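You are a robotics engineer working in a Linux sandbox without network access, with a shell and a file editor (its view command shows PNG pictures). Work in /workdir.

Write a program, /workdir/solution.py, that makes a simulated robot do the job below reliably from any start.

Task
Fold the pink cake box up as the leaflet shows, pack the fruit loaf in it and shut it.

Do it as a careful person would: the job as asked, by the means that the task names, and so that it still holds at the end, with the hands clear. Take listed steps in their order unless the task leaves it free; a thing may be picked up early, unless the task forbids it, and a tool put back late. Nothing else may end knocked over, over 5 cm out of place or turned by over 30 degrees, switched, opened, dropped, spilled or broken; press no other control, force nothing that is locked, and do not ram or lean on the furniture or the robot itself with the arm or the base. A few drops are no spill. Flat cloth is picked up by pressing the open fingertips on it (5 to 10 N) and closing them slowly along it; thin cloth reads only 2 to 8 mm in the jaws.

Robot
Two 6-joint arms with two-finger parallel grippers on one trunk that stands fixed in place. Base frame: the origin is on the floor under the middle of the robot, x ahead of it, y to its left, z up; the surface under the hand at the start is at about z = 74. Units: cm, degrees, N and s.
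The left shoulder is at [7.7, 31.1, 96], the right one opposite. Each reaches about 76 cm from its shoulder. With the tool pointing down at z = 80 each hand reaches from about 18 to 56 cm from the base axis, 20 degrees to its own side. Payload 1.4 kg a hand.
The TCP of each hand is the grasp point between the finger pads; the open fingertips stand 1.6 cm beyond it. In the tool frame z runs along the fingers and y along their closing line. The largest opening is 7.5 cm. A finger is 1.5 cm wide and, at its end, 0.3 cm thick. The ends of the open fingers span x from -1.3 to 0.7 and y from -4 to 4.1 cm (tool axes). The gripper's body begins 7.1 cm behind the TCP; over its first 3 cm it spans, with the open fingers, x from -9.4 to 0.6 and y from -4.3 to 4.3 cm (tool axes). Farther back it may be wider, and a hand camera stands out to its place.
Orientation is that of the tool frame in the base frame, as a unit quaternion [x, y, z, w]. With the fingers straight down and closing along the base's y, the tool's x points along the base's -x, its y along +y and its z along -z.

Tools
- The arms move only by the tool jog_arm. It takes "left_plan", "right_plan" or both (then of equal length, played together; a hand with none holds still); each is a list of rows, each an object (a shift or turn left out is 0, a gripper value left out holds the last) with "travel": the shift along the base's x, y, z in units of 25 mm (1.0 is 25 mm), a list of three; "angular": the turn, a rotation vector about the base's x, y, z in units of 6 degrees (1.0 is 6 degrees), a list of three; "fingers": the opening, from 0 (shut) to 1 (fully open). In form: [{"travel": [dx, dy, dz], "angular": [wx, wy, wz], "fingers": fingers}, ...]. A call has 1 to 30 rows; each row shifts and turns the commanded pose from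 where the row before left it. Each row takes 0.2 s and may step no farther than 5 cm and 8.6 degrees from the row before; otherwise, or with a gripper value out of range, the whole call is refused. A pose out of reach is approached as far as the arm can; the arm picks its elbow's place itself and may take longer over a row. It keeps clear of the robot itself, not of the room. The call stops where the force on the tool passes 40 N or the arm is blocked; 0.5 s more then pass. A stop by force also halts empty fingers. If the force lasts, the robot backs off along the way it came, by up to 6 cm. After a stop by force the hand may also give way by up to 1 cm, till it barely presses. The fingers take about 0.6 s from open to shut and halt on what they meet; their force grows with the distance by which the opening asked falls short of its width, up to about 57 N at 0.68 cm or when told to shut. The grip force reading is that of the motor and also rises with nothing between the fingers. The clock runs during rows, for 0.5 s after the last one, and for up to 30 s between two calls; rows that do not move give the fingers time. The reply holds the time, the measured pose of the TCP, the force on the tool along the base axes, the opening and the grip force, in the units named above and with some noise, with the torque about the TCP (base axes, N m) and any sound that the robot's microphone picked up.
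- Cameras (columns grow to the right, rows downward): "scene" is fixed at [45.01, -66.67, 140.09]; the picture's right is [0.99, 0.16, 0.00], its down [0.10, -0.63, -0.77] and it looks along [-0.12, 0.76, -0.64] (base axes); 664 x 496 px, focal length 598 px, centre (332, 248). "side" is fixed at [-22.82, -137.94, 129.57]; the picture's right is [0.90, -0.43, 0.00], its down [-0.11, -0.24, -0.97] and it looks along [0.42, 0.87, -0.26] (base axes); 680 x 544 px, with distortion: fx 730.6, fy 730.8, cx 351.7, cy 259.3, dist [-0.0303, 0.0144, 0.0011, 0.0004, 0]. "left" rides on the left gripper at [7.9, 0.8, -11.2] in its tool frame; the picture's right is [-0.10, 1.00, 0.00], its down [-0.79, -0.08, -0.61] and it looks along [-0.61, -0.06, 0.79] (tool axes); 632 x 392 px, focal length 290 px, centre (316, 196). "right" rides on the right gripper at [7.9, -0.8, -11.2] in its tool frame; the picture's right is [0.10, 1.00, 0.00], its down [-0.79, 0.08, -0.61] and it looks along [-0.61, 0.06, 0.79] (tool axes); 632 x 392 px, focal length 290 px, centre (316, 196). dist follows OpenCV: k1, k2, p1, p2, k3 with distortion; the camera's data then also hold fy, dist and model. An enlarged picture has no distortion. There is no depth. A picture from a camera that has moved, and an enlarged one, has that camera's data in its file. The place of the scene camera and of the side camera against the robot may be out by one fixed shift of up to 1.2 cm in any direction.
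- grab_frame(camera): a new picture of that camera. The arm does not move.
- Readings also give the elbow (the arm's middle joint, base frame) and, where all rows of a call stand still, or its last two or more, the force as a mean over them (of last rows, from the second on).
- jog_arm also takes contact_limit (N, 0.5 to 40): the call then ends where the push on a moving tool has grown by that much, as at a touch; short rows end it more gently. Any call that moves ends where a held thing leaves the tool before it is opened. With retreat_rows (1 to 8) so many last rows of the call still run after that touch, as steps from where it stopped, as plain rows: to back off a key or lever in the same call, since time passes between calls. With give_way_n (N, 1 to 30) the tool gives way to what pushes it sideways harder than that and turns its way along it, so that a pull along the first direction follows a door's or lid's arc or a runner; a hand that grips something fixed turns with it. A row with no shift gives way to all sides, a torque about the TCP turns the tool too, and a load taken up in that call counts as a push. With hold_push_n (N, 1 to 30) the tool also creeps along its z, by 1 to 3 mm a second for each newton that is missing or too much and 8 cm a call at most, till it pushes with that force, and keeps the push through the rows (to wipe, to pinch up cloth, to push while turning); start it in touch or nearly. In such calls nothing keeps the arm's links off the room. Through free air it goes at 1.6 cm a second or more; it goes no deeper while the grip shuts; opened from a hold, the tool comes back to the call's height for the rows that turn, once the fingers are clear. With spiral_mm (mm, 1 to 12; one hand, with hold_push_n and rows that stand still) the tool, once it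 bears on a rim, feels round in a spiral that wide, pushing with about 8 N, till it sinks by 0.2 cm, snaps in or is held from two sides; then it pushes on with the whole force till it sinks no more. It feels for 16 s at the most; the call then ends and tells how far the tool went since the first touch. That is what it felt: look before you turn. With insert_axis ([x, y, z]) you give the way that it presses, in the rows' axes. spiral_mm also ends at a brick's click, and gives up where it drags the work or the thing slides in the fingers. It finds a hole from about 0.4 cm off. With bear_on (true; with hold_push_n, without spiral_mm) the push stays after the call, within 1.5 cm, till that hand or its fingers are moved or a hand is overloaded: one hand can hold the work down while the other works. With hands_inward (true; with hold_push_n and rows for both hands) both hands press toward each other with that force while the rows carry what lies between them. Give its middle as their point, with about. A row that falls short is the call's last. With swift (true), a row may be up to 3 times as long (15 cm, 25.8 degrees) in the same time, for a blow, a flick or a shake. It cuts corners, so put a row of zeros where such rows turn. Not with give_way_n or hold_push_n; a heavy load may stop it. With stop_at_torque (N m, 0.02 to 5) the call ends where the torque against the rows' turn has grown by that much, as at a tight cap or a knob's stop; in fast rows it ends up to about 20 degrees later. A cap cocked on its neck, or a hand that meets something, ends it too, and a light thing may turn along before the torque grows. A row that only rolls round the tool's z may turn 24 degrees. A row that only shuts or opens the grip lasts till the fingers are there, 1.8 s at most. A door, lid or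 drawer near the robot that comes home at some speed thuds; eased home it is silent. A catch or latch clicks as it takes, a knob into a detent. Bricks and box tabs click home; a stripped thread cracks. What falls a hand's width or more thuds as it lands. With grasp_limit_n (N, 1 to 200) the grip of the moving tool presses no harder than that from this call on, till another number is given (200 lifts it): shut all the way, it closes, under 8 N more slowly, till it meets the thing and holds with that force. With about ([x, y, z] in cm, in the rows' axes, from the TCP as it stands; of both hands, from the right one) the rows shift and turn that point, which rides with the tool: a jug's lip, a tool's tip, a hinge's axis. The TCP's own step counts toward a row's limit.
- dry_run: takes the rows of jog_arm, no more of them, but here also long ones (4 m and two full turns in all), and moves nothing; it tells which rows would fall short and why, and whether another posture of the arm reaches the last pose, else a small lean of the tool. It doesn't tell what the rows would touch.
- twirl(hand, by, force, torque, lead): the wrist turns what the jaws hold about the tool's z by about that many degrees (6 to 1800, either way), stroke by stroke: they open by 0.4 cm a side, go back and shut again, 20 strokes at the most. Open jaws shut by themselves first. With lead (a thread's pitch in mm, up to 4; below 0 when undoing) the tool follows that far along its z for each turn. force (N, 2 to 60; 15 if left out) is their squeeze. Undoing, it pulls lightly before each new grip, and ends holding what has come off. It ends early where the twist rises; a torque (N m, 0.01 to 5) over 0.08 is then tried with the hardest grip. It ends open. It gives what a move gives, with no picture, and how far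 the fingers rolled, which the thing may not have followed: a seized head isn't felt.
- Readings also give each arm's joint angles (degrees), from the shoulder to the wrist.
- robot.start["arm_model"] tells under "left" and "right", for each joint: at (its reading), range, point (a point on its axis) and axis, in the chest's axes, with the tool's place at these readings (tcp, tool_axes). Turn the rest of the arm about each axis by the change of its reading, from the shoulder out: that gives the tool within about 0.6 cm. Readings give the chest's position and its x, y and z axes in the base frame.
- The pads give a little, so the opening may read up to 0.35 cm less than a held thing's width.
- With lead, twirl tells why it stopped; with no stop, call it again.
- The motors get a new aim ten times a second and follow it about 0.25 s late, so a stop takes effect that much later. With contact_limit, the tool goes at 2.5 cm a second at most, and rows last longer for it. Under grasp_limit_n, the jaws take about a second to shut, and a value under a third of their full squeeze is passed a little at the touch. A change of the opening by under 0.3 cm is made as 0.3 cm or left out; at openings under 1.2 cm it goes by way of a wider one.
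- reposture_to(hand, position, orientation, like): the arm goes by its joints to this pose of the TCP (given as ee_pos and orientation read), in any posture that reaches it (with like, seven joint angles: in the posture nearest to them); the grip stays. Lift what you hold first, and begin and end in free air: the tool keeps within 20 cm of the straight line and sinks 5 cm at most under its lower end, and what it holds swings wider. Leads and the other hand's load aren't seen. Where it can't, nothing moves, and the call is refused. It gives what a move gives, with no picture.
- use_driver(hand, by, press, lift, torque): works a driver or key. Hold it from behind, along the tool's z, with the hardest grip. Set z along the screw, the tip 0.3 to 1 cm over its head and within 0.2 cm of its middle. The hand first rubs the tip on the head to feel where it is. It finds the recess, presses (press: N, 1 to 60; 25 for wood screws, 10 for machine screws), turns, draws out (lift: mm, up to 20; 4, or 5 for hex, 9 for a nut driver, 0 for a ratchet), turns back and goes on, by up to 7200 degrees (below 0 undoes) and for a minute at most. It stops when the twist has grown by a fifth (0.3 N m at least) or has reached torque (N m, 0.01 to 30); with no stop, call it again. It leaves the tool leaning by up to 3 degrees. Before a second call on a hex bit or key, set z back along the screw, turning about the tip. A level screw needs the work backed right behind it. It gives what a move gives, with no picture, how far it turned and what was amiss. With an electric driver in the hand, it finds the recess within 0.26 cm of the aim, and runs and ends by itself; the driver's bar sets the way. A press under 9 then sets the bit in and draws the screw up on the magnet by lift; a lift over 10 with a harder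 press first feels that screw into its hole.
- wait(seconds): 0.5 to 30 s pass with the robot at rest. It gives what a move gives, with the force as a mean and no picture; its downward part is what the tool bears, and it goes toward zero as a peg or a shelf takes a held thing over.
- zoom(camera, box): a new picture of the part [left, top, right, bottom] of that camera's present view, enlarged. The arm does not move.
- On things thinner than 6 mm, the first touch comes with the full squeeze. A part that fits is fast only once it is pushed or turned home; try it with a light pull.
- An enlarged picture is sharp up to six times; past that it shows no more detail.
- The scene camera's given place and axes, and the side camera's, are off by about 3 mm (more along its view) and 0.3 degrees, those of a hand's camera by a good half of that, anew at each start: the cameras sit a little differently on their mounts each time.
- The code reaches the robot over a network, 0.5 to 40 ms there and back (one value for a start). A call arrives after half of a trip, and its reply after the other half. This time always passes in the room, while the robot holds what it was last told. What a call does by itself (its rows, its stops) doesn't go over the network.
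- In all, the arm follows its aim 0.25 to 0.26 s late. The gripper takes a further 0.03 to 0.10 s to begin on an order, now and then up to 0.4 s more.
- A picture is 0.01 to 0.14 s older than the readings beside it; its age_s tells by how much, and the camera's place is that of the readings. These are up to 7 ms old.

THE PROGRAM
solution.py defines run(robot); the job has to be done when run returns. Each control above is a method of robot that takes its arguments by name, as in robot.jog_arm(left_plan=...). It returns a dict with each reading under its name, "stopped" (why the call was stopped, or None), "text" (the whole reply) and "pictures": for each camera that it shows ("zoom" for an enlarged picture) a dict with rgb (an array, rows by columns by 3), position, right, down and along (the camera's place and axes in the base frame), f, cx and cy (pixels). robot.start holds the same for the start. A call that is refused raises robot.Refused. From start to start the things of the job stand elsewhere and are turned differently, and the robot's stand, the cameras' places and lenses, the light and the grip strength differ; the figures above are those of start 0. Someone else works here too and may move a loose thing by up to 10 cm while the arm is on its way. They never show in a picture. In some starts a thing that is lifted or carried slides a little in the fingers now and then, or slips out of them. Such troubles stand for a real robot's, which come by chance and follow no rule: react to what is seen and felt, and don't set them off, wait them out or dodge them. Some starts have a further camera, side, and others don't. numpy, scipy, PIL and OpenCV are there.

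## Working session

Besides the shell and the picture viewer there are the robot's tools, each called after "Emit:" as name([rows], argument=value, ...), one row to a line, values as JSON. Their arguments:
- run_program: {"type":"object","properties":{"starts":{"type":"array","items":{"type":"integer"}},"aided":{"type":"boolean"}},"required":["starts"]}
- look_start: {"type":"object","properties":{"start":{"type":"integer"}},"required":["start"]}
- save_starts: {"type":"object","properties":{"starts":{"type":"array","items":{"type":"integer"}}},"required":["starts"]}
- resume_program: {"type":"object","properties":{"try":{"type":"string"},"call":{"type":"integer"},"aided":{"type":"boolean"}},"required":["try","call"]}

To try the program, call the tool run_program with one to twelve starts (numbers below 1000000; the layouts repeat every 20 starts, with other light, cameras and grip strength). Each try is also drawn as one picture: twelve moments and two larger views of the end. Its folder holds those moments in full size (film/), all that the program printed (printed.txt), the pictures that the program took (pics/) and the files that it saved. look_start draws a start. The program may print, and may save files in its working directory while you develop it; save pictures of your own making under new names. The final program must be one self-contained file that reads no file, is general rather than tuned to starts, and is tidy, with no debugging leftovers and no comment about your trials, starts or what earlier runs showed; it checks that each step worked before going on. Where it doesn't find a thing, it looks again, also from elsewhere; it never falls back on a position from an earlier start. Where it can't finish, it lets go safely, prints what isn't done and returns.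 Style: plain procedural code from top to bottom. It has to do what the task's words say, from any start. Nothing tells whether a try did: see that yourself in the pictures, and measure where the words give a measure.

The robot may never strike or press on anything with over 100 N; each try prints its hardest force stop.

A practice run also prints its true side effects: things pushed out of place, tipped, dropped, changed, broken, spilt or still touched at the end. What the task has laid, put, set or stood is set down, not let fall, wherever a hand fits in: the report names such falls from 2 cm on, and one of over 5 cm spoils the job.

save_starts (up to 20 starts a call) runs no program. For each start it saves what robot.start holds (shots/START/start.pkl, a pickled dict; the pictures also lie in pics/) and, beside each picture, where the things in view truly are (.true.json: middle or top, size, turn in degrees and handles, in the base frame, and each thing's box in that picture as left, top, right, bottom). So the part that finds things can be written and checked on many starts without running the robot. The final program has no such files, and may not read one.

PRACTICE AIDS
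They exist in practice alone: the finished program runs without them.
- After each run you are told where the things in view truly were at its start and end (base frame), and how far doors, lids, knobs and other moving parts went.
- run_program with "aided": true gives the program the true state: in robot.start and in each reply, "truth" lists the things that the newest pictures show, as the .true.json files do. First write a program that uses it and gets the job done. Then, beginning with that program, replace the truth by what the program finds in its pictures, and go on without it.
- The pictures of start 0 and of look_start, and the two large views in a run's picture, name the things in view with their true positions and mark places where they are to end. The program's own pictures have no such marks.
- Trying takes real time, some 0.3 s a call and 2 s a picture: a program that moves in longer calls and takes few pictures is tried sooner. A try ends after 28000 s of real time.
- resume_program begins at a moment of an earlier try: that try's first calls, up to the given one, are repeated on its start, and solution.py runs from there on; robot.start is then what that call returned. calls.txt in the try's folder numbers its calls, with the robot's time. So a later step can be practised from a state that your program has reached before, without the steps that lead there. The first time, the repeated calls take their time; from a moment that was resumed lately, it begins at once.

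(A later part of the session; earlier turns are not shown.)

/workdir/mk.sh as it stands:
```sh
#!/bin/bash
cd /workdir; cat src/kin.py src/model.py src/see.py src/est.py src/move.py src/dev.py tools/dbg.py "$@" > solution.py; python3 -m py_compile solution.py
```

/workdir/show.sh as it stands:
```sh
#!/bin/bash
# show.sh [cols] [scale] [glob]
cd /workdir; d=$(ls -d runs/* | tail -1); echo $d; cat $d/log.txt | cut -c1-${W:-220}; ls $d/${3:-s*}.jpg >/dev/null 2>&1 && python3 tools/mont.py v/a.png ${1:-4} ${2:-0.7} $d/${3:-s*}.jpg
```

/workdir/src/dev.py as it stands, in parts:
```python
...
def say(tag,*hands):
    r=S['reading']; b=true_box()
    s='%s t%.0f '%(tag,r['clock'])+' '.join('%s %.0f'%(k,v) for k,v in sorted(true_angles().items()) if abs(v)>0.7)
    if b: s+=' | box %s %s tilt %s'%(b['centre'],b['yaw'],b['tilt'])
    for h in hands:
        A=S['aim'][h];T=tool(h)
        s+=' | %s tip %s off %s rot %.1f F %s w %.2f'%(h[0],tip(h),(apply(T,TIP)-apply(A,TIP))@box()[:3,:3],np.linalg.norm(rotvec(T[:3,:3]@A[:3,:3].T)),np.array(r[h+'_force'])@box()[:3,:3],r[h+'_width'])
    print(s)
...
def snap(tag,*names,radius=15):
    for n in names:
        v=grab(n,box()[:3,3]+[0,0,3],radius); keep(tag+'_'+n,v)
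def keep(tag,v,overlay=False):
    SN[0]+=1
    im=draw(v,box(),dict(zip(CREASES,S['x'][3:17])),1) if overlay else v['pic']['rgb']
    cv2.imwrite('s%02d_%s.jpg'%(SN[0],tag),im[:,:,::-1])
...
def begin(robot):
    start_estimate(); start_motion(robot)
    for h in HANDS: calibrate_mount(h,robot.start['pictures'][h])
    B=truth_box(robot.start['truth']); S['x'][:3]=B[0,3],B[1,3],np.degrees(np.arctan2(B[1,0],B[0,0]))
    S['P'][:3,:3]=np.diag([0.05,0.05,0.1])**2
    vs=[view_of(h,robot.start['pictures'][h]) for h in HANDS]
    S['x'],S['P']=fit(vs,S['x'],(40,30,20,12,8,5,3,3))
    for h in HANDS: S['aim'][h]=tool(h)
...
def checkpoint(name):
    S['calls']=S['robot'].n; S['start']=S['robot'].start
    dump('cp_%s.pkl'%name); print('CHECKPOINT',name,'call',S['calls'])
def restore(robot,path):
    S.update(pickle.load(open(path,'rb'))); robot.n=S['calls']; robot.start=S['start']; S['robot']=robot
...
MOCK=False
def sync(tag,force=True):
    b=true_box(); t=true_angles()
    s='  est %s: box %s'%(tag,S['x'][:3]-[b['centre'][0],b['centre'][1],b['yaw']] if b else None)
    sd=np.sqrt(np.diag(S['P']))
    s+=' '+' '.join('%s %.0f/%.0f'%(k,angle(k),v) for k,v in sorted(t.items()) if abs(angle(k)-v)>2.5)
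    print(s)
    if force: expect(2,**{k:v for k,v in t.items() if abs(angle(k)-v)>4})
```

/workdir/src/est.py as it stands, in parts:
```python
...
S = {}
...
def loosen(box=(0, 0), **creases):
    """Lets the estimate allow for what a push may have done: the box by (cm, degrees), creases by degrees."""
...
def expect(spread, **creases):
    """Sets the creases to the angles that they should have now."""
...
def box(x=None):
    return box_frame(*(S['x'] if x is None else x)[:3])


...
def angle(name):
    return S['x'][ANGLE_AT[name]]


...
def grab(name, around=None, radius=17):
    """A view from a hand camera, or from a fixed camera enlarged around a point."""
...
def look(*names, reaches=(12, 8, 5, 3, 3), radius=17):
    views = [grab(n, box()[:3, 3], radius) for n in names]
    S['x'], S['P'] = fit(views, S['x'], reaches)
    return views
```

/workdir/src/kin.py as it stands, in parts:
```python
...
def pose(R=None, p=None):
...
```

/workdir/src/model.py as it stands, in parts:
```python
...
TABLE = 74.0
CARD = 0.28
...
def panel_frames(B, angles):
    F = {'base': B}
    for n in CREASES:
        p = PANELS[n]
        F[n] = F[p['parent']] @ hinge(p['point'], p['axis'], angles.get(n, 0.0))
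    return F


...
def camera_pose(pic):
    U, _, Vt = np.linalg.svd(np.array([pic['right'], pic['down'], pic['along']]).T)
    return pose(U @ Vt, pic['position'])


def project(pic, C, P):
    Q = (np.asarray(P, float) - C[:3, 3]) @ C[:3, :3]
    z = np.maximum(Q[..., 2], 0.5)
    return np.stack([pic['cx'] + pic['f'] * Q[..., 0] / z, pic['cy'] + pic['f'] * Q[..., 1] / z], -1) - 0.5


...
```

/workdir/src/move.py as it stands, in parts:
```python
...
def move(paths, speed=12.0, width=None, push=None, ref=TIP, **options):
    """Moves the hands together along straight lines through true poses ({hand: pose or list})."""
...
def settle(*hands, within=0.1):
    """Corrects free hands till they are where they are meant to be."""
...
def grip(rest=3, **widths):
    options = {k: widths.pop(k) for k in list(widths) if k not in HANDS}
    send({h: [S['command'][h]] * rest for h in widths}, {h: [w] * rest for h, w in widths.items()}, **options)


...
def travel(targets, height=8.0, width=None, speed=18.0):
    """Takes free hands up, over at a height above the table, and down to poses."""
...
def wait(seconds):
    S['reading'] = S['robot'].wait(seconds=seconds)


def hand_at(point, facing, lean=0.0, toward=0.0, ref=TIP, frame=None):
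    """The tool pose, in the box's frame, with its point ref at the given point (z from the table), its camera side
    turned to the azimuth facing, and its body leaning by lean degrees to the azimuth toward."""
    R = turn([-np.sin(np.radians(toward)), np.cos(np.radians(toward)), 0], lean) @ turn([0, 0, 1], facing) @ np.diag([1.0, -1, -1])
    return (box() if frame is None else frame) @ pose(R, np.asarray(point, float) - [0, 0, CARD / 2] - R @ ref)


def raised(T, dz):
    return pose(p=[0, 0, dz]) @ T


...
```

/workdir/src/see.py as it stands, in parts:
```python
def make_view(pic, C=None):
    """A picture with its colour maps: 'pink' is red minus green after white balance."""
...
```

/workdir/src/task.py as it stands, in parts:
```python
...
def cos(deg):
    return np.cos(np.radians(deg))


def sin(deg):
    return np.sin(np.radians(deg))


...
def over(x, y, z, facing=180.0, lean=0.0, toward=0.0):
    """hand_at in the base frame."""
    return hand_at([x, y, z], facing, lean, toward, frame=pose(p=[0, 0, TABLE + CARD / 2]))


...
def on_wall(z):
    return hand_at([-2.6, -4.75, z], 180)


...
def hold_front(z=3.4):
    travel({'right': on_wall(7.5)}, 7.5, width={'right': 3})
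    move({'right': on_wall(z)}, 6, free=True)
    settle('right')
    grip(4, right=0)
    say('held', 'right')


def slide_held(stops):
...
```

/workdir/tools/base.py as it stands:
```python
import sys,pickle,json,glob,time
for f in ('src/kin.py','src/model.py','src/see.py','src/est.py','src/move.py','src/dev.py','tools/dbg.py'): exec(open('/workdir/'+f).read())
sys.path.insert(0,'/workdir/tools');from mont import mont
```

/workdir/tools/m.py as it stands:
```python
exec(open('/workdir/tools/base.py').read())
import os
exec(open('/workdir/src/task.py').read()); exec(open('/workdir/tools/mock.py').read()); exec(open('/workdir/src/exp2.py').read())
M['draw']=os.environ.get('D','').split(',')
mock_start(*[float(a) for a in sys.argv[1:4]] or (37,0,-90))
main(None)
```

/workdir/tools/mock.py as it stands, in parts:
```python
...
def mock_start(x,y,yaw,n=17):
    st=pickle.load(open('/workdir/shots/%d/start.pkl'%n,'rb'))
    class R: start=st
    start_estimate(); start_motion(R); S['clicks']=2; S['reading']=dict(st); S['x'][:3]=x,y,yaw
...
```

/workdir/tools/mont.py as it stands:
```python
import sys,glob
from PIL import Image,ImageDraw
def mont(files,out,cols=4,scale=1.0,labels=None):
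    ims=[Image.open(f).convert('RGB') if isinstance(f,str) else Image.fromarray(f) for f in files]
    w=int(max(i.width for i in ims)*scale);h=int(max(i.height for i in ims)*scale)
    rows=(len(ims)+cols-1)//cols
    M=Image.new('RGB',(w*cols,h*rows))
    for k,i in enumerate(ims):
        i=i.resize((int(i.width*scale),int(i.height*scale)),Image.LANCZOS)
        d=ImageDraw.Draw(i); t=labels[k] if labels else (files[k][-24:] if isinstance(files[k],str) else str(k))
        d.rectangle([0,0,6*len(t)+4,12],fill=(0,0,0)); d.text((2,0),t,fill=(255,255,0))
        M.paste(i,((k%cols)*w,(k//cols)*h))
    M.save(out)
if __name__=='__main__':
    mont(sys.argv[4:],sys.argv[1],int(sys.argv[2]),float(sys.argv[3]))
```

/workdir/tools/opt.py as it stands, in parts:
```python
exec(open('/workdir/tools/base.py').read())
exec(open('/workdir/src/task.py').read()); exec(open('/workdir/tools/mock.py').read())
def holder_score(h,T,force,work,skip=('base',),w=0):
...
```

View /workdir/v/m.png

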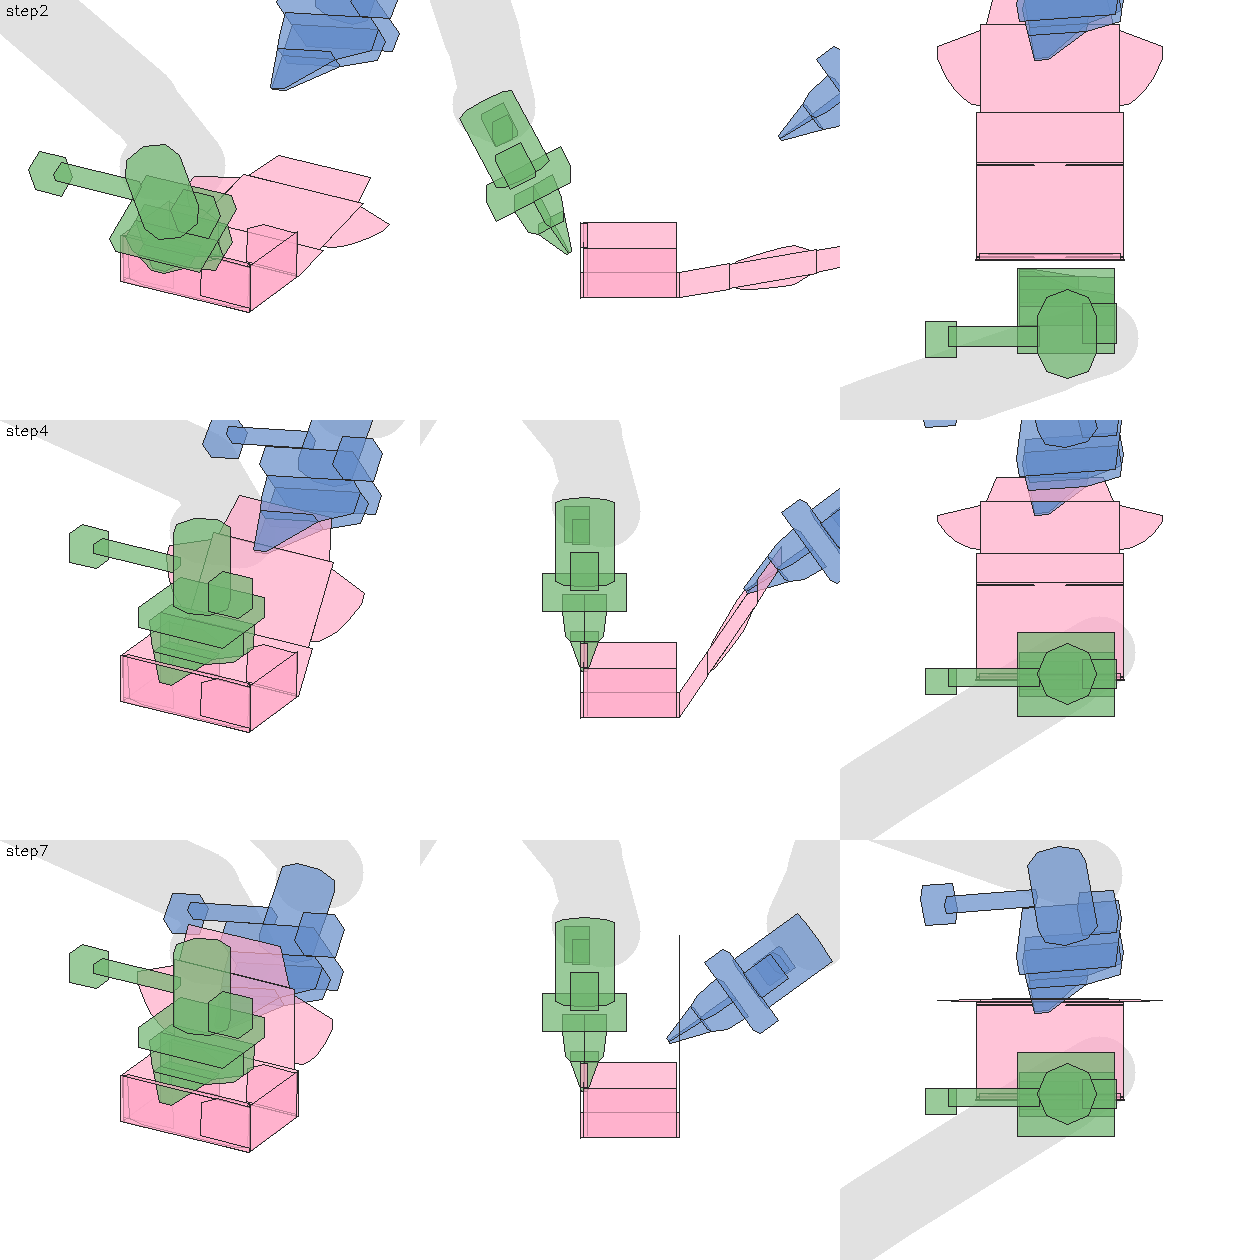

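```bash
cd /workdir && ./mk.sh src/task.py src/exp2.py; cat > sh.sh <<'E'
#!/bin/bash
# short log: sh.sh 'names to drop' cols scale
cd /workdir; W=400 ./show.sh ${2:-4} ${3:-0.7} | sed -E "s/(${1:-zzz}) -?[0-9]+ //g; s/ +/ /g; s/\[ /[/g" | cut -c1-${W:-250}
E
chmod +x sh.sh
```

```text
(no output)
```

Emit:
resume_program(try="051_start17", call=194, aided=true)

```text
start 17: the program ran to its end; ended at 393 s after 19 calls; force stops 0; side effects: cake box front is still touched; cake box inner is still touched; picture: runs/052_start17/film.png
truly, at the start (base frame, cm): pink cake box middle [37.4, 1.9, 74.1], turned -100.0 degrees; fruit loaf middle [40.1, -21.6, 75.5], turned -105.0 degrees; pink cake box inside top [37.5, 1.9, 74.3], turned -100.0 degrees; pink cake box right side middle [35.6, -8.2, 74.1], turned to -0.0 degrees (shut 90.0, open 0.0); pink cake box right back ear middle [43.2, -9.6, 74.1], turned to 0.0 degrees (shut 90.0, open 0.0); pink cake box right front ear middle [27.9, -6.8, 74.1], turned to -0.0 degrees (shut 90.0, open 0.0); pink cake box right lid wing middle [50.9, -9.6, 74.1], turned to 0.0 degrees (shut 90.0, open 0.0); cake box leaflet middle [65.9, 44.6, 87.3], turned -92.0 degrees; pink cake box back wall middle [45.1, 0.5, 74.1], turned to -0.0 degrees (shut 90.0, open 0.0); pink cake box front wall middle [29.7, 3.3, 74.1], turned to -0.0 degrees (shut 90.0, open 0.0); pink cake box lid middle [52.3, -0.7, 74.1], turned to -0.0 degrees (shut 90.0, open 0.0); pink cake box wall top middle [26.7, 3.8, 74.1], turned to -0.0 degrees (shut 90.0, open 0.0); pink cake box inner wall middle [23.8, 4.4, 74.1], turned to -0.0 degrees (shut 90.0, open 0.0); pink cake box lid flap middle [59.0, -1.9, 74.1], turned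 to -0.0 degrees (shut 90.0, open 0.0); pink cake box left front ear middle [31.6, 13.4, 74.1], turned to -0.0 degrees (shut 90.0, open 0.0); pink cake box left side middle [39.2, 12.1, 74.1], turned to -0.0 degrees (shut 90.0, open 0.0)
truly, at the end (base frame, cm): pink cake box middle [41.9, -4.3, 74.6], turned -3.0 degrees; fruit loaf middle [48.4, -18.2, 75.5], turned -99.0 degrees; pink cake box inside top [41.9, -4.1, 74.7], turned -3.0 degrees; pink cake box wall top middle [41.7, -9.1, 79.9], turned to 92.0 degrees (shut 90.0, open 0.0); pink cake box left front ear middle [36.9, -8.9, 77.3], turned to 89.6 degrees (shut 90.0, open 0.0); pink cake box front wall middle [41.7, -9.5, 77.2], turned to 89.5 degrees (shut 90.0, open 0.0); pink cake box inner wall middle [41.7, -8.8, 77.2], turned to 88.5 degrees (shut 90.0, open 0.0); pink cake box left side middle [34.3, -3.9, 77.3], turned to 89.4 degrees (shut 90.0, open 0.0); pink cake box right front ear middle [46.4, -9.4, 77.2], turned to 89.6 degrees (shut 90.0, open 0.0); pink cake box lid flap middle [42.9, 12.2, 86.9], turned to 1.3 degrees (shut 90.0, open 0.0); pink cake box left back ear middle [37.3, 0.1, 77.3], turned to 102.6 degrees (shut 90.0, open 0.0); pink cake box right side middle [49.6, -4.7, 77.1], turned to 89.4 degrees (shut 90.0, open 0.0); pink cake box right back ear middle [46.9, 0.0, 77.1], turned to 95.0 degrees (shut 90.0, open 0.0); pink cake box back wall middle [42.3, 2.7, 76.5], turned to 46.9 degrees (shut 90.0, open 0.0); pink cake box lid middle [42.6, 7.6, 81.9], turned to 0.9 degrees (shut 90.0, open 0.0); pink cake box left lid wing middle [33.6, 8.2, 82.2], turned to 0.3 degrees (shut 90.0, open 0.0)
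truly, parts that move: pink cake box right side turns from 90 (shut) to 0 (open) degrees: -0 at the start, -0 to 90.1 on the way, 89.4 at the end; pink cake box right back ear turns from 90 (shut) to 0 (open) degrees: 0 at the start, -10.6 to 160.3 on the way, 95 at the end; pink cake box right front ear turns from 90 (shut) to 0 (open) degrees: -0 at the start, -0 to 92.5 on the way, 89.6 at the end; pink cake box right lid wing turns from 90 (shut) to 0 (open) degrees: 0 at the start, 0 to 1 on the way, 1 at the end; pink cake box back wall turns from 90 (shut) to 0 (open) degrees: -0 at the start, -1.2 to 90.6 on the way, 46.9 at the end; pink cake box front wall turns from 90 (shut) to 0 (open) degrees: -0 at the start, -0 to 90.6 on the way, 89.5 at the end; pink cake box lid turns from 90 (shut) to 0 (open) degrees: -0 at the start, -0.4 to 11.4 on the way, 0.9 at the end; pink cake box wall top turns from 90 (shut) to 0 (open) degrees: -0 at the start, -0.7 to 97.4 on the way, 92 at the end
```

```bash
cd /workdir && ./sh.sh 'fear.|side.|front|top|inner' 3 0.8
```

```text
runs/052_start17
ready t368 bearL 103 bearR 95 | box [42.1, -3.8, 74.1] -4.0 tilt 0
tilted t371 bearL 103 bearR 95 | box [42.3, -5.4, 77.3] -3.0 tilt 37 | r tip [-2.39 -7.35 2.89] off [0.25 -0.23 0. ] rot 0.5 F [0.95 0.76 1.1 ] w 0.88
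step0 t372 bearL 103 bearR 95 | box [42.4, -5.3, 77.3] -4.0 tilt 37 | l tip [-0.88 21.01 11.48] off [0.12 -0.1 -0.15] rot 0.3 F [5.3 3.25 -2.4 ] w 0.00 | r tip [-2.57 -7.11 2.84] off [0.07 0.01 -0.05] rot 0.5 F [2. -1.47 3.3 ] w 0.88
step1 t374 bearL 103 bearR 95 wingR 1 | box [42.4, -5.3, 77.3] -4.0 tilt 37 | l tip [-0.96 16.44 14.4 ] off [0.04 -0.27 0. ] rot 0.6 F [4.94 2.63 -0.8 ] w 0.00 | r tip [-2.58 -7.1 2.84] off [0.06 0.02 -0.05] rot 0.6 F [2.13 -1.87 3.5 ] w 0.88
step2 t375 bearL 103 bearR 95 flap 2 lid 6 wingR 1 | box [42.1, -4.4, 76.9] -3.0 tilt 29 | l tip [-1.21 15.7 15.39] off [-0.21 -0.05 -0.2 ] rot 0.4 F [0.31 1.42 -2.8 ] w 0.00 | r tip [-2.74 -6.28 3.29] off [-0.1 0.31 0.12] rot 0.9 F [-1.47 -0.5 -2.7 
step3 t376 bearL 103 bearR 95 flap 2 lid 11 wingR 1 | box [42.4, -3.8, 75.9] -3.0 tilt 16 | l tip [-1. 14.98 14.05] off [-0. 0.21 -0.34] rot 0.9 F [0.68 1.85 2.1 ] w 0.00 | r tip [-2.55 -5.4 3.59] off [0.09 0.38 0.21] rot 1.4 F [-4.14 -2.57 0.9 ] w 0
step4 t378 bearL 103 bearR 95 flap 1 lid 11 wingR 1 | box [42.3, -3.8, 74.5] -3.0 tilt 2 | l tip [-1.12 12.34 11.78] off [-0.12 0.19 -0.35] rot 1.1 F [-0.85 2.25 1.8 ] w 0.00 | r tip [-2.72 -4.84 3.47] off [-0.08 0.11 0.07] rot 0.7 F [-5.21 -4.65 -0.
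step5 t379 back 68 bearL 103 bearR 95 flap 1 lid 8 wingR 1 | box [41.8, -4.2, 74.4] -3.0 tilt 1 | l tip [-0.97 8.05 10.37] off [0.03 0.05 -0.26] rot 0.8 F [0.37 2.03 2.1 ] w 0.00 | r tip [-2.91 -5.24 3.58] off [-0.27 -0.29 0.18] rot 1.1 F [-1.68 -0.4
step6 t380 back 82 bearL 103 bearR 95 flap 1 lid 6 wingR 1 | box [41.8, -4.2, 74.4] -3.0 tilt 1 | l tip [-1.07 5.67 8.61] off [-0.07 0.21 -0.38] rot 0.8 F [-0.03 2. 1.5 ] w 0.00 | r tip [-2.95 -5.28 3.61] off [-0.31 -0.33 0.21] rot 1.2 F [-1.83 -1.12
step7 t381 back 91 bearL 103 bearR 95 flap 1 lid 6 wingR 1 | box [41.7, -4.3, 74.4] -3.0 tilt 1 | l tip [-1.33 4.33 8.56] off [-0.33 0.27 -0.37] rot 0.9 F [-4.82 3.29 0.9 ] w 0.00 | r tip [-3. -5.31 3.65] off [-0.36 -0.36 0.25] rot 1.2 F [-1.28 -3.39
back t393 back 47 bearL 103 bearR 95 flap 1 lid 1 | box [41.9, -4.3, 74.6] -3.0 tilt 1
CHECKPOINT back call 210
```

View /workdir/v/a.png

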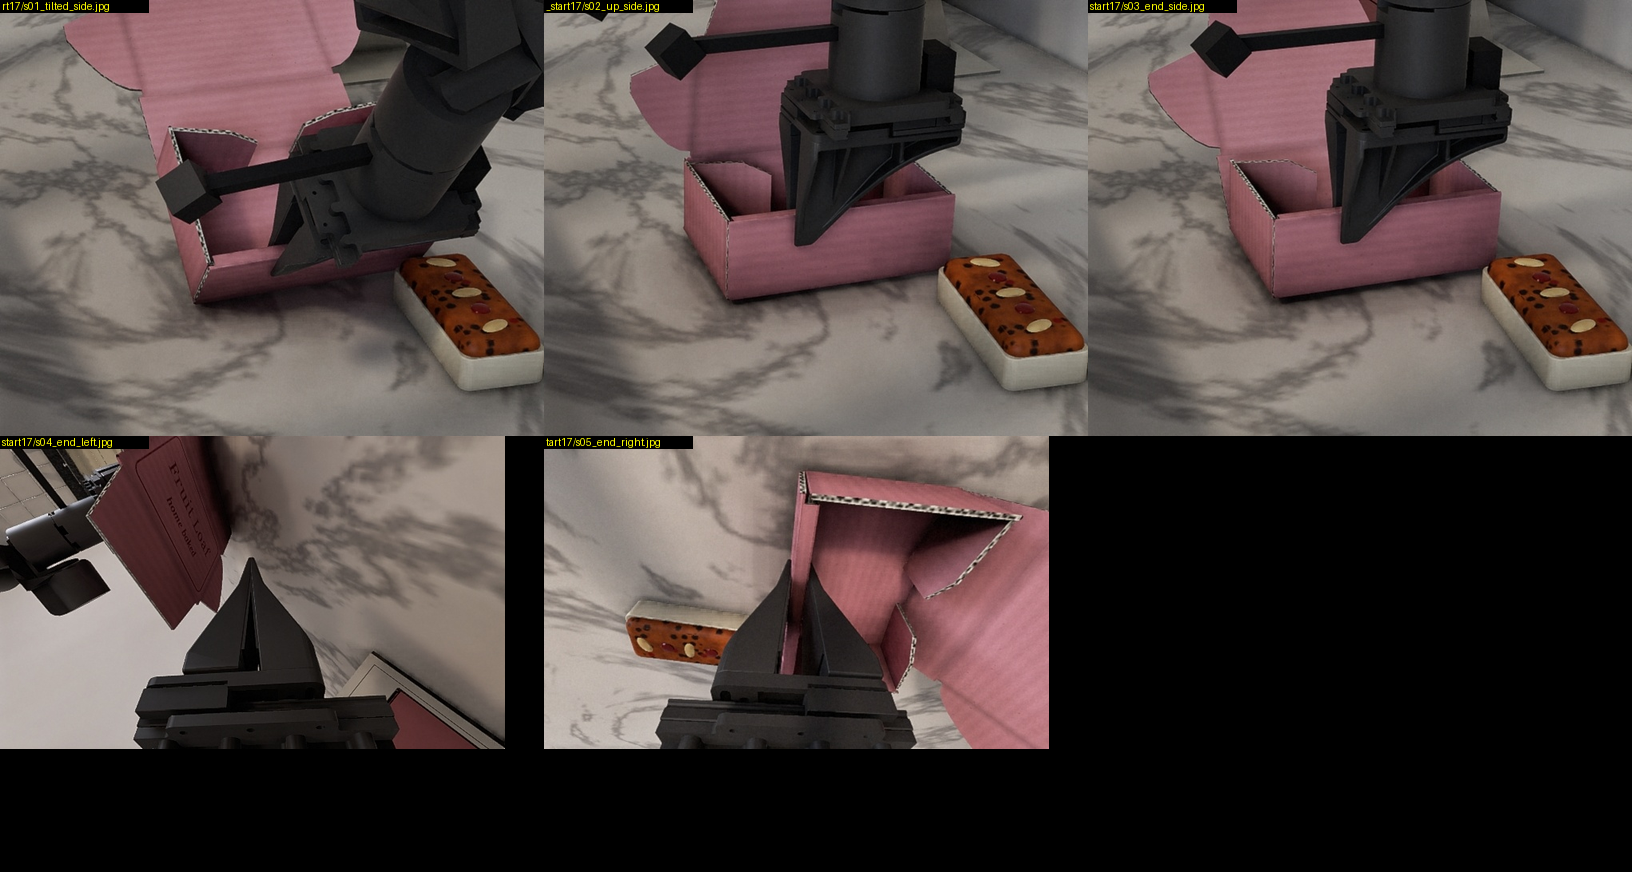

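```bash
cd /workdir
cat > /tmp/r.py <<'E'
exec(open('/workdir/tools/base.py').read())
ims=[]
xs=np.arange(80,10,-0.25); ys=np.arange(45,-50,-0.25)
X,Y=np.meshgrid(xs,ys,indexing='ij'); P=np.stack([X,Y,np.full(X.shape,74.)],-1)
for n in range(20):
    st=pickle.load(open('/workdir/shots/%d/start.pkl'%n,'rb'))
    out=np.zeros(X.shape+(3,),np.uint8)
    for cam in ('side','scene','right','left'):
        pic=st['pictures'].get(cam)
        if pic is None: continue
        C=camera_pose(pic); u=project(pic,C,P).astype(np.float32)
        im=cv2.remap(pic['rgb'],u[...,0],u[...,1],cv2.INTER_LINEAR)
        ok=(cv2.GaussianBlur(im,(0,0),2).max(2)>(80 if cam!='side' else 0))&((P-C[:3,3])@C[:3,2]>3)
        out[ok]=im[ok]
    out=out[:,:,::-1].copy()
    for x in range(20,80,10): cv2.line(out,(0,(80-x)*4),(380,(80-x)*4),(255,200,0),1)
    for y in range(-40,41,10): cv2.line(out,((45-y)*4,0),((45-y)*4,280),(0,255,255) if y==0 else (255,200,0),1)
    cv2.putText(out,str(n),(5,20),0,0.7,(0,0,255),2); ims.append(out)
cv2.imwrite('/workdir/v/a.png',np.vstack([np.hstack(ims[i:i+5]) for i in range(0,20,5)]))
E
python3 /tmp/r.py
```

```text
(no output)
```

View /workdir/v/a.png

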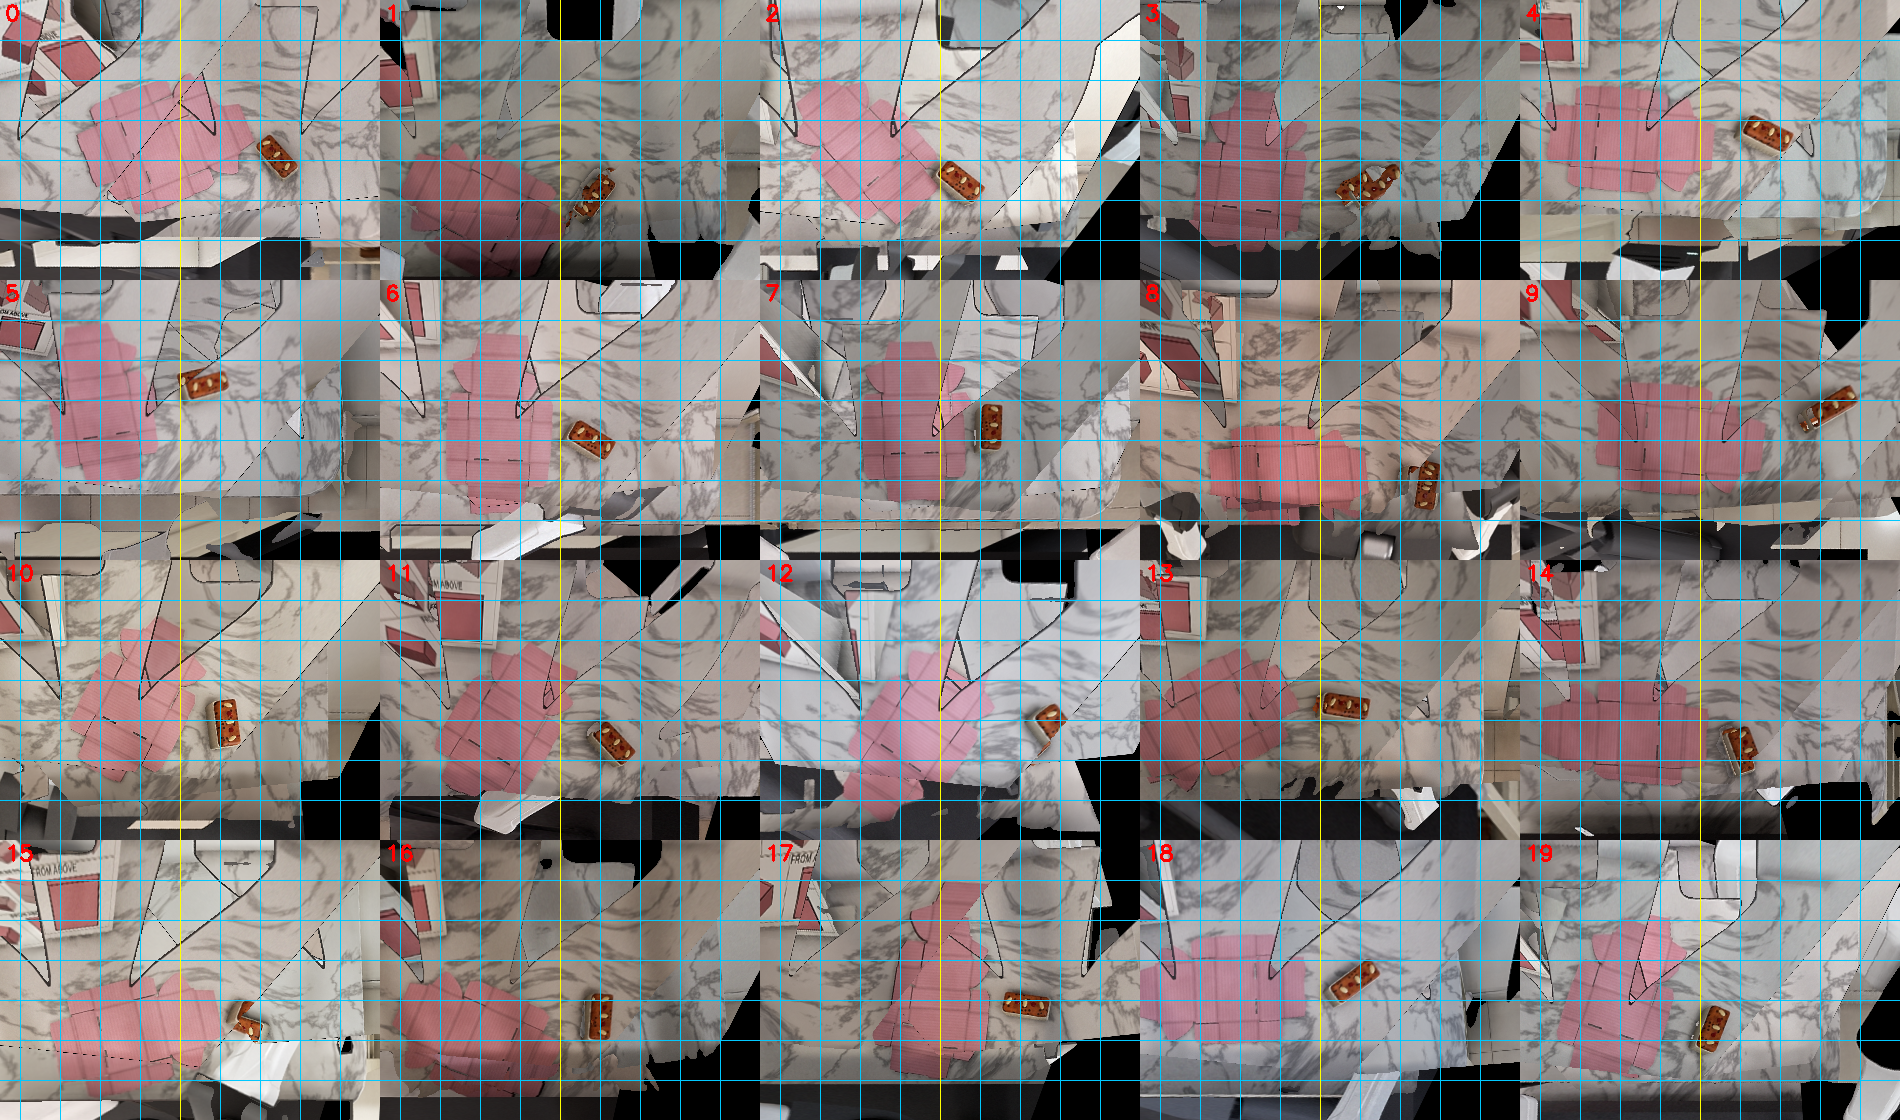

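```bash
cd /workdir && cat > src/find.py <<'E'


# ---------------------------------------------------------------- finding the loaf and the blank

def on_plane(view, pixels, z):
    """Where the rays through pixels meet the level z."""
    pic, C = view['pic'], view['C']
    rays = np.c_[(np.asarray(pixels, float) + 0.5 - [pic['cx'], pic['cy']]) / pic['f'], np.ones(len(pixels))] @ C[:3, :3].T
    return C[:3, 3] + rays * ((z - C[2, 3]) / np.minimum(rays[:, 2], -0.05))[:, None]


def see_loaf(view):
    """The loaf's top in a view as (x, y, yaw, how far its outline is from a whole loaf's), or None."""
    mask = cv2.morphologyEx(view['crust'].astype(np.uint8), cv2.MORPH_OPEN, np.ones((3, 3), np.uint8))
    mask = cv2.morphologyEx(mask, cv2.MORPH_CLOSE, np.ones((9, 9), np.uint8))
    best = None
    for contour in cv2.findContours(mask, cv2.RETR_EXTERNAL, cv2.CHAIN_APPROX_NONE)[0]:
        P = on_plane(view, contour[:, 0], TABLE + 2.65)[:, :2].astype(np.float32)
        (x, y), (a, b), yaw = cv2.minAreaRect(P)
        if a < b:
            a, b, yaw = b, a, yaw + 90
        misfit = abs(a - 10.9) + 2 * abs(b - 5.1)
        if a * b > 8 and a < 16 and b < 9 and 12 < x < 70 and abs(y) < 50 and (best is None or misfit < best[3]):
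            best = x, y, yaw, misfit
    return best
E
cat > /tmp/l.py <<'E'
exec(open('/workdir/tools/base.py').read()); exec(open('/workdir/src/find.py').read())
for n in range(20):
    st=pickle.load(open('/workdir/shots/%d/start.pkl'%n,'rb'))
    t=[t for f in glob.glob('/workdir/shots/%d/pics/*.true.json'%n) for t in json.load(open(f))['things'] if t['name']=='fruit loaf'][0]
    s='%2d '%n
    for cam in ('scene','right','left','side'):
        if cam not in st['pictures']: continue
        r=see_loaf(make_view(st['pictures'][cam]))
        s+=' | %s '%cam[:2]+('-' if r is None else '%.1f %.1f %.0f m%.1f'%(r[0]-t['centre'][0],r[1]-t['centre'][1],(r[2]-t['yaw']+90)%180-90,r[3]))
    print(s)
E
python3 /tmp/l.py
```

```text
 0  | sc -0.2 -0.2 0 m0.8 | ri -2.0 -0.7 4 m1.9 | le - | si -0.9 -0.3 1 m0.7
 1  | sc -0.2 -0.7 1 m1.5 | ri 0.0 -0.6 0 m1.4 | le 2.9 1.0 -3 m6.9 | si -0.3 0.1 1 m1.2
 2  | sc 0.2 0.6 -0 m1.0 | ri -1.3 -0.0 1 m1.8 | le -0.5 0.3 4 m1.0 | si -0.5 -0.5 0 m4.3
 3  | sc 0.9 -1.1 -0 m0.7 | ri -0.8 1.0 1 m1.4 | le 0.3 -3.2 -2 m1.4 | si 0.3 0.0 0 m2.5
 4  | sc 0.5 -0.4 0 m1.4 | ri -0.9 -1.8 1 m2.2 | le -2.1 -0.9 -1 m1.1 | si 0.1 -0.9 0 m1.4
 5  | sc - | ri 0.1 0.8 -0 m0.2 | le -0.7 4.8 -0 m3.4 | si -0.0 -0.3 -0 m1.1
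 6  | sc - | ri 0.8 1.3 -1 m0.6 | le 0.2 0.6 -5 m0.9 | si 0.3 0.2 1 m0.5
 7  | sc -1.9 0.5 2 m4.2 | ri -0.9 -1.1 0 m1.6 | le -1.5 1.4 0 m1.9 | si -0.8 0.1 -1 m0.4
 8  | sc -0.7 -0.2 0 m0.9 | ri -0.6 1.6 -2 m3.6 | le - | si -0.0 0.2 0 m2.4
 9  | sc 0.0 1.0 -0 m1.1 | ri 0.1 0.8 -2 m1.5 | le 4.8 -0.5 5 m2.3 | si 0.5 1.2 0 m1.7
10  | sc -0.8 0.8 -1 m0.9 | ri 0.0 2.0 0 m1.5 | le -0.9 0.4 -2 m0.6 | si 0.1 1.9 -1 m10.0
11  | sc - | ri -1.8 -2.8 -0 m1.5 | le -3.7 1.4 -8 m1.7 | si 0.2 0.9 1 m1.1
12  | sc -0.7 -0.0 -0 m1.2 | ri 0.2 -0.1 2 m1.3 | le 2.9 -2.7 0 m6.3 | si -
13  | sc 0.0 0.3 -0 m1.1 | ri -0.7 -1.2 0 m1.4 | le -0.0 0.3 -3 m1.2 | si 0.2 -3.5 -40 m10.2
14  | sc - | ri -0.4 -1.1 -4 m1.2 | le 0.3 -0.4 -1 m1.5 | si 0.4 -0.4 0 m1.4
15  | sc 0.1 0.7 -0 m4.7 | ri -0.8 -3.7 -32 m4.8 | le 2.2 3.6 70 m11.9 | si -0.1 -0.7 -0 m1.5
16  | sc -0.9 0.4 1 m1.0 | ri 0.1 -0.3 5 m1.6 | le 0.4 0.8 -1 m1.2 | si -0.5 0.3 0 m1.5
17  | sc 0.4 2.2 -1 m3.9 | ri -2.1 -0.3 7 m1.6 | le - | si 0.3 1.1 -0 m1.2
18  | sc 0.5 -0.1 -0 m1.3 | ri -4.1 -1.2 5 m1.5 | le 2.1 -1.0 1 m1.6 | si 0.9 0.2 -1 m2.1
19  | sc - | ri 0.8 -1.5 0 m1.0 | le -2.7 2.1 -2 m1.7 | si 0.7 0.4 1 m0.2
```

```bash
cd /workdir && cat > src/loaf.py <<'E'


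# ---------------------------------------------------------------- the loaf

PARK = (50.0, -25.0, 180.0)


def swing(hand, x, y):
    """The azimuth from the hand's shoulder to a place."""
    foot = S['arm'][hand]['point'][0]
    return np.degrees(np.arctan2(y - foot[1], x - foot[0]))


def at_loaf(x, y, facing, z):
    """The right hand's pose with its pads across the middle of a loaf."""
    return over(x + 0.6 * cos(facing), y + 0.6 * sin(facing), z, facing)


def take_loaf(near):
    """Goes over the loaf, looking till it lies still between the open fingers, and grips it lightly."""
    x, y, yaw = near
    for _ in range(8):
        natural = swing('right', x, y) + 180
        facing = natural + (yaw - natural + 90) % 180 - 90
        travel({'right': at_loaf(x, y, facing, 8)}, 9, width={'right': 7.5})
        settle('right')
        view = grab('right')
        seen = see_loaf(view)
        print('loaf', seen, [(t['centre'], t['yaw']) for t in S['robot'].grab_frame(camera='right')['truth'] if t['name'] == 'fruit loaf']); keep('loaf', view)
        moved = np.hypot(seen[0] - x, seen[1] - y) + abs((seen[2] - yaw + 90) % 180 - 90) / 10
        x, y, yaw = seen[:3]
        if moved < 1.5 and seen[3] < 2.5:
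            break
    facing += (yaw - facing + 90) % 180 - 90
    move({'right': [at_loaf(x, y, facing, 5), at_loaf(x, y, facing, 1.3)]}, 6, free=True)
    settle('right')
    grip(9, right=0, grasp_limit_n=3.5)
    say('loaf held', 'right'); print(S['reading']['right_gripper_force'])


def park_loaf(near):
    take_loaf(near)
    move({'right': [raised(S['aim']['right'], 1.2), at_loaf(*PARK, 2.5), at_loaf(*PARK, 1.2)]}, 8, free=True)
    say('parked', 'right')
    grip(4, right=7.5, grasp_limit_n=200)
    move({'right': at_loaf(*PARK, 8)}, 10, free=True)
E
cat > src/exp2.py <<'E'
def wing_pose(s, angles, pitch, r=3.3, y=16.3):
    F = panel_frames(box(), angles)['wingR' if s > 0 else 'wingL']
    return hand_at([r, 0, CARD / 2], 180, pitch, 0, frame=F @ pose(np.array([[s, 0, 0], [0, 0, -s], [0, 1, 0]], float).T, [7.22 * s, y, 0]))

def fold_wing(s, last=158):
    name = 'wingR' if s > 0 else 'wingL'
    now = dict(back=angle('back'), lid=angle('lid'))
    work = dict(back=43, lid=2)
    first = 12
    travel({'left': wing_pose(s, {**now, name: first}, 5, y=23)}, 20, width={'left': 5})
    say('before', 'left'); snap('before', 'left')
    move({'left': wing_pose(s, {**now, name: first}, 5)}, 6, free=True)
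    say('round', 'left')
    grip(4, left=0, slips=2)
    expect(3, **{name: first}); say('gripped', 'left')
    move({'left': [wing_pose(s, {**work, name: a}, 5) for a in np.linspace(first, last, 14)[1:]]}, 6)
    expect(3, **{name: last}, **work); say('rolled', 'left'); snap('rolled', 'side')
    wait(8)
    move({'left': [wing_pose(s, {**work, name: a}, 5) for a in np.linspace(last, 92, 6)[1:]]}, 6)
    grip(3, left=3)
    move({'left': wing_pose(s, {**work, name: 92}, 5, y=24)}, 8, free=True)
    expect(5, **{name: 92}, **now); say(name, 'left')

def main(robot):
    if MOCK:
        expect(1,sideR=89,sideL=89,fearR=90,fearL=90,front=90,top=90,inner=90,bearL=90,bearR=90,back=47); travel({'left':hand_at([-1,23,10],180,55,100),'right':over(36,-15,12)})
    else:
        restore(robot,'/workdir/runs/052_start17/cp_back.pkl')
        grip(right=3); move({'right':on_wall(9)},8,free=True)
        park_loaf((48,-18,-95))
        travel({'right': on_wall(9)},9); loosen((0.5,2))
        vs=look('right','left'); sync('regrip',True)
        for v in vs: keep('re',v,True)
    hold_front()
    slide_held([(47,-10,17)])
    checkpoint('wingpose')
    fold_wing(-1); fold_wing(1)
    checkpoint('wings')
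    snap('end','side','left','right')
E
sed -i "s#exec(open('/workdir/src/task.py').read());#exec(open('/workdir/src/task.py').read()); exec(open('/workdir/src/find.py').read()); exec(open('/workdir/src/loaf.py').read());#" tools/m.py tools/opt.py
cat > mk.sh <<'E'
#!/bin/bash
cd /workdir; cat src/kin.py src/model.py src/see.py src/est.py src/find.py src/move.py src/dev.py tools/dbg.py src/task.py src/loaf.py ${1:-src/exp2.py} > solution.py; python3 -m py_compile solution.py
E
cat > mm.sh <<'E'
#!/bin/bash
cd /workdir; python3 tools/m.py "$@" | sed -E 's/r[fu][-+]1\/(front|top|inner|fearL) -?[0-9.]+,? ?//g' | cut -c1-200
E
chmod +x mm.sh; D=before,rolled ./mm.sh 42 -4 -3
```

```text
held         t8  | 
before       t16  | 
round        t18  | 
gripped      t18  | lf+1/wingL -0.1, 
rolled       t24  | lf+1/lid -0.2, lrail/flap -0.6, lf+1/wingL -0.1, 
wingL        t36  | 
before       t42  | 
round        t44  | 
gripped      t44  | lf-1/wingR -0.1, 
rolled       t50  | lf-1/lid -0.2, lu-1/flap -0.7, lf+1/wingR -0.1, 
wingR        t62  | 
```

```bash
cd /workdir && ./mk.sh
```

```text
(no output)
```

Emit:
resume_program(try="052_start17", call=210, aided=true)

```text
start 17: the program ran to its end; ended at 496 s after 54 calls; force stops 0; side effects: cake box front is still touched; cake box inner is still touched; picture: runs/053_start17/film.png
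truly, at the start (base frame, cm): pink cake box middle [37.4, 1.9, 74.1], turned -100.0 degrees; fruit loaf middle [40.1, -21.6, 75.5], turned -105.0 degrees; pink cake box inside top [37.5, 1.9, 74.3], turned -100.0 degrees; pink cake box right side middle [35.6, -8.2, 74.1], turned to -0.0 degrees (shut 90.0, open 0.0); pink cake box right back ear middle [43.2, -9.6, 74.1], turned to 0.0 degrees (shut 90.0, open 0.0); pink cake box right front ear middle [27.9, -6.8, 74.1], turned to -0.0 degrees (shut 90.0, open 0.0); pink cake box right lid wing middle [50.9, -9.6, 74.1], turned to 0.0 degrees (shut 90.0, open 0.0); cake box leaflet middle [65.9, 44.6, 87.3], turned -92.0 degrees; pink cake box back wall middle [45.1, 0.5, 74.1], turned to -0.0 degrees (shut 90.0, open 0.0); pink cake box front wall middle [29.7, 3.3, 74.1], turned to -0.0 degrees (shut 90.0, open 0.0); pink cake box lid middle [52.3, -0.7, 74.1], turned to -0.0 degrees (shut 90.0, open 0.0); pink cake box wall top middle [26.7, 3.8, 74.1], turned to -0.0 degrees (shut 90.0, open 0.0); pink cake box inner wall middle [23.8, 4.4, 74.1], turned to -0.0 degrees (shut 90.0, open 0.0); pink cake box lid flap middle [59.0, -1.9, 74.1], turned to -0.0 degrees (shut 90.0, open 0.0); pink cake box left front ear middle [31.6, 13.4, 74.1], turned to -0.0 degrees (shut 90.0, open 0.0); pink cake box left side middle [39.2, 12.1, 74.1], turned to -0.0 degrees (shut 90.0, open 0.0)
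truly, at the end (base frame, cm): pink cake box middle [47.1, -10.4, 74.2], turned 18.0 degrees; fruit loaf middle [50.5, -24.8, 75.5], turned -179.0 degrees; pink cake box inside top [47.0, -10.2, 74.3], turned 18.0 degrees; pink cake box wall top middle [48.5, -14.9, 79.5], turned to 90.8 degrees (shut 90.0, open 0.0); pink cake box left front ear middle [44.0, -16.4, 76.9], turned to 89.6 degrees (shut 90.0, open 0.0); pink cake box front wall middle [48.6, -15.3, 76.9], turned to 89.8 degrees (shut 90.0, open 0.0); pink cake box inner wall middle [48.4, -14.7, 76.9], turned to 89.7 degrees (shut 90.0, open 0.0); pink cake box left side middle [39.8, -12.7, 76.9], turned to 89.4 degrees (shut 90.0, open 0.0); pink cake box right front ear middle [53.1, -13.6, 76.9], turned to 89.6 degrees (shut 90.0, open 0.0); pink cake box lid flap middle [41.9, 6.1, 85.8], turned to -4.6 degrees (shut 90.0, open 0.0); pink cake box left back ear middle [41.2, -7.8, 76.8], turned to 102.4 degrees (shut 90.0, open 0.0); pink cake box right lid wing middle [50.5, 2.4, 82.6], turned to 93.1 degrees (shut 90.0, open 0.0); pink cake box right side middle [54.4, -8.1, 76.8], turned to 89.4 degrees (shut 90.0, open 0.0); pink cake box right back ear middle [50.2, -4.6, 76.8], turned to 94.9 degrees (shut 90.0, open 0.0); pink cake box back wall middle [45.0, -3.6, 76.0], turned to 44.4 degrees (shut 90.0, open 0.0); pink cake box lid middle [43.4, 1.3, 81.1], turned to 0.7 degrees (shut 90.0, open 0.0)
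truly, parts that move: pink cake box right side turns from 90 (shut) to 0 (open) degrees: -0 at the start, -0 to 89.4 on the way, 89.4 at the end; pink cake box right back ear turns from 90 (shut) to 0 (open) degrees: 0 at the start, 0 to 95.1 on the way, 94.9 at the end; pink cake box right front ear turns from 90 (shut) to 0 (open) degrees: -0 at the start, -0 to 90 on the way, 89.6 at the end; pink cake box right lid wing turns from 90 (shut) to 0 (open) degrees: 0 at the start, 0 to 156.6 on the way, 93.1 at the end; pink cake box back wall turns from 90 (shut) to 0 (open) degrees: -0 at the start, -0.4 to 90.6 on the way, 44.4 at the end; pink cake box front wall turns from 90 (shut) to 0 (open) degrees: -0 at the start, -0 to 90.4 on the way, 89.8 at the end; pink cake box lid turns from 90 (shut) to 0 (open) degrees: -0 at the start, -1.6 to 11.4 on the way, 0.7 at the end; pink cake box wall top turns from 90 (shut) to 0 (open) degrees: -0 at the start, -0 to 92.1 on the way, 90.8 at the end
```

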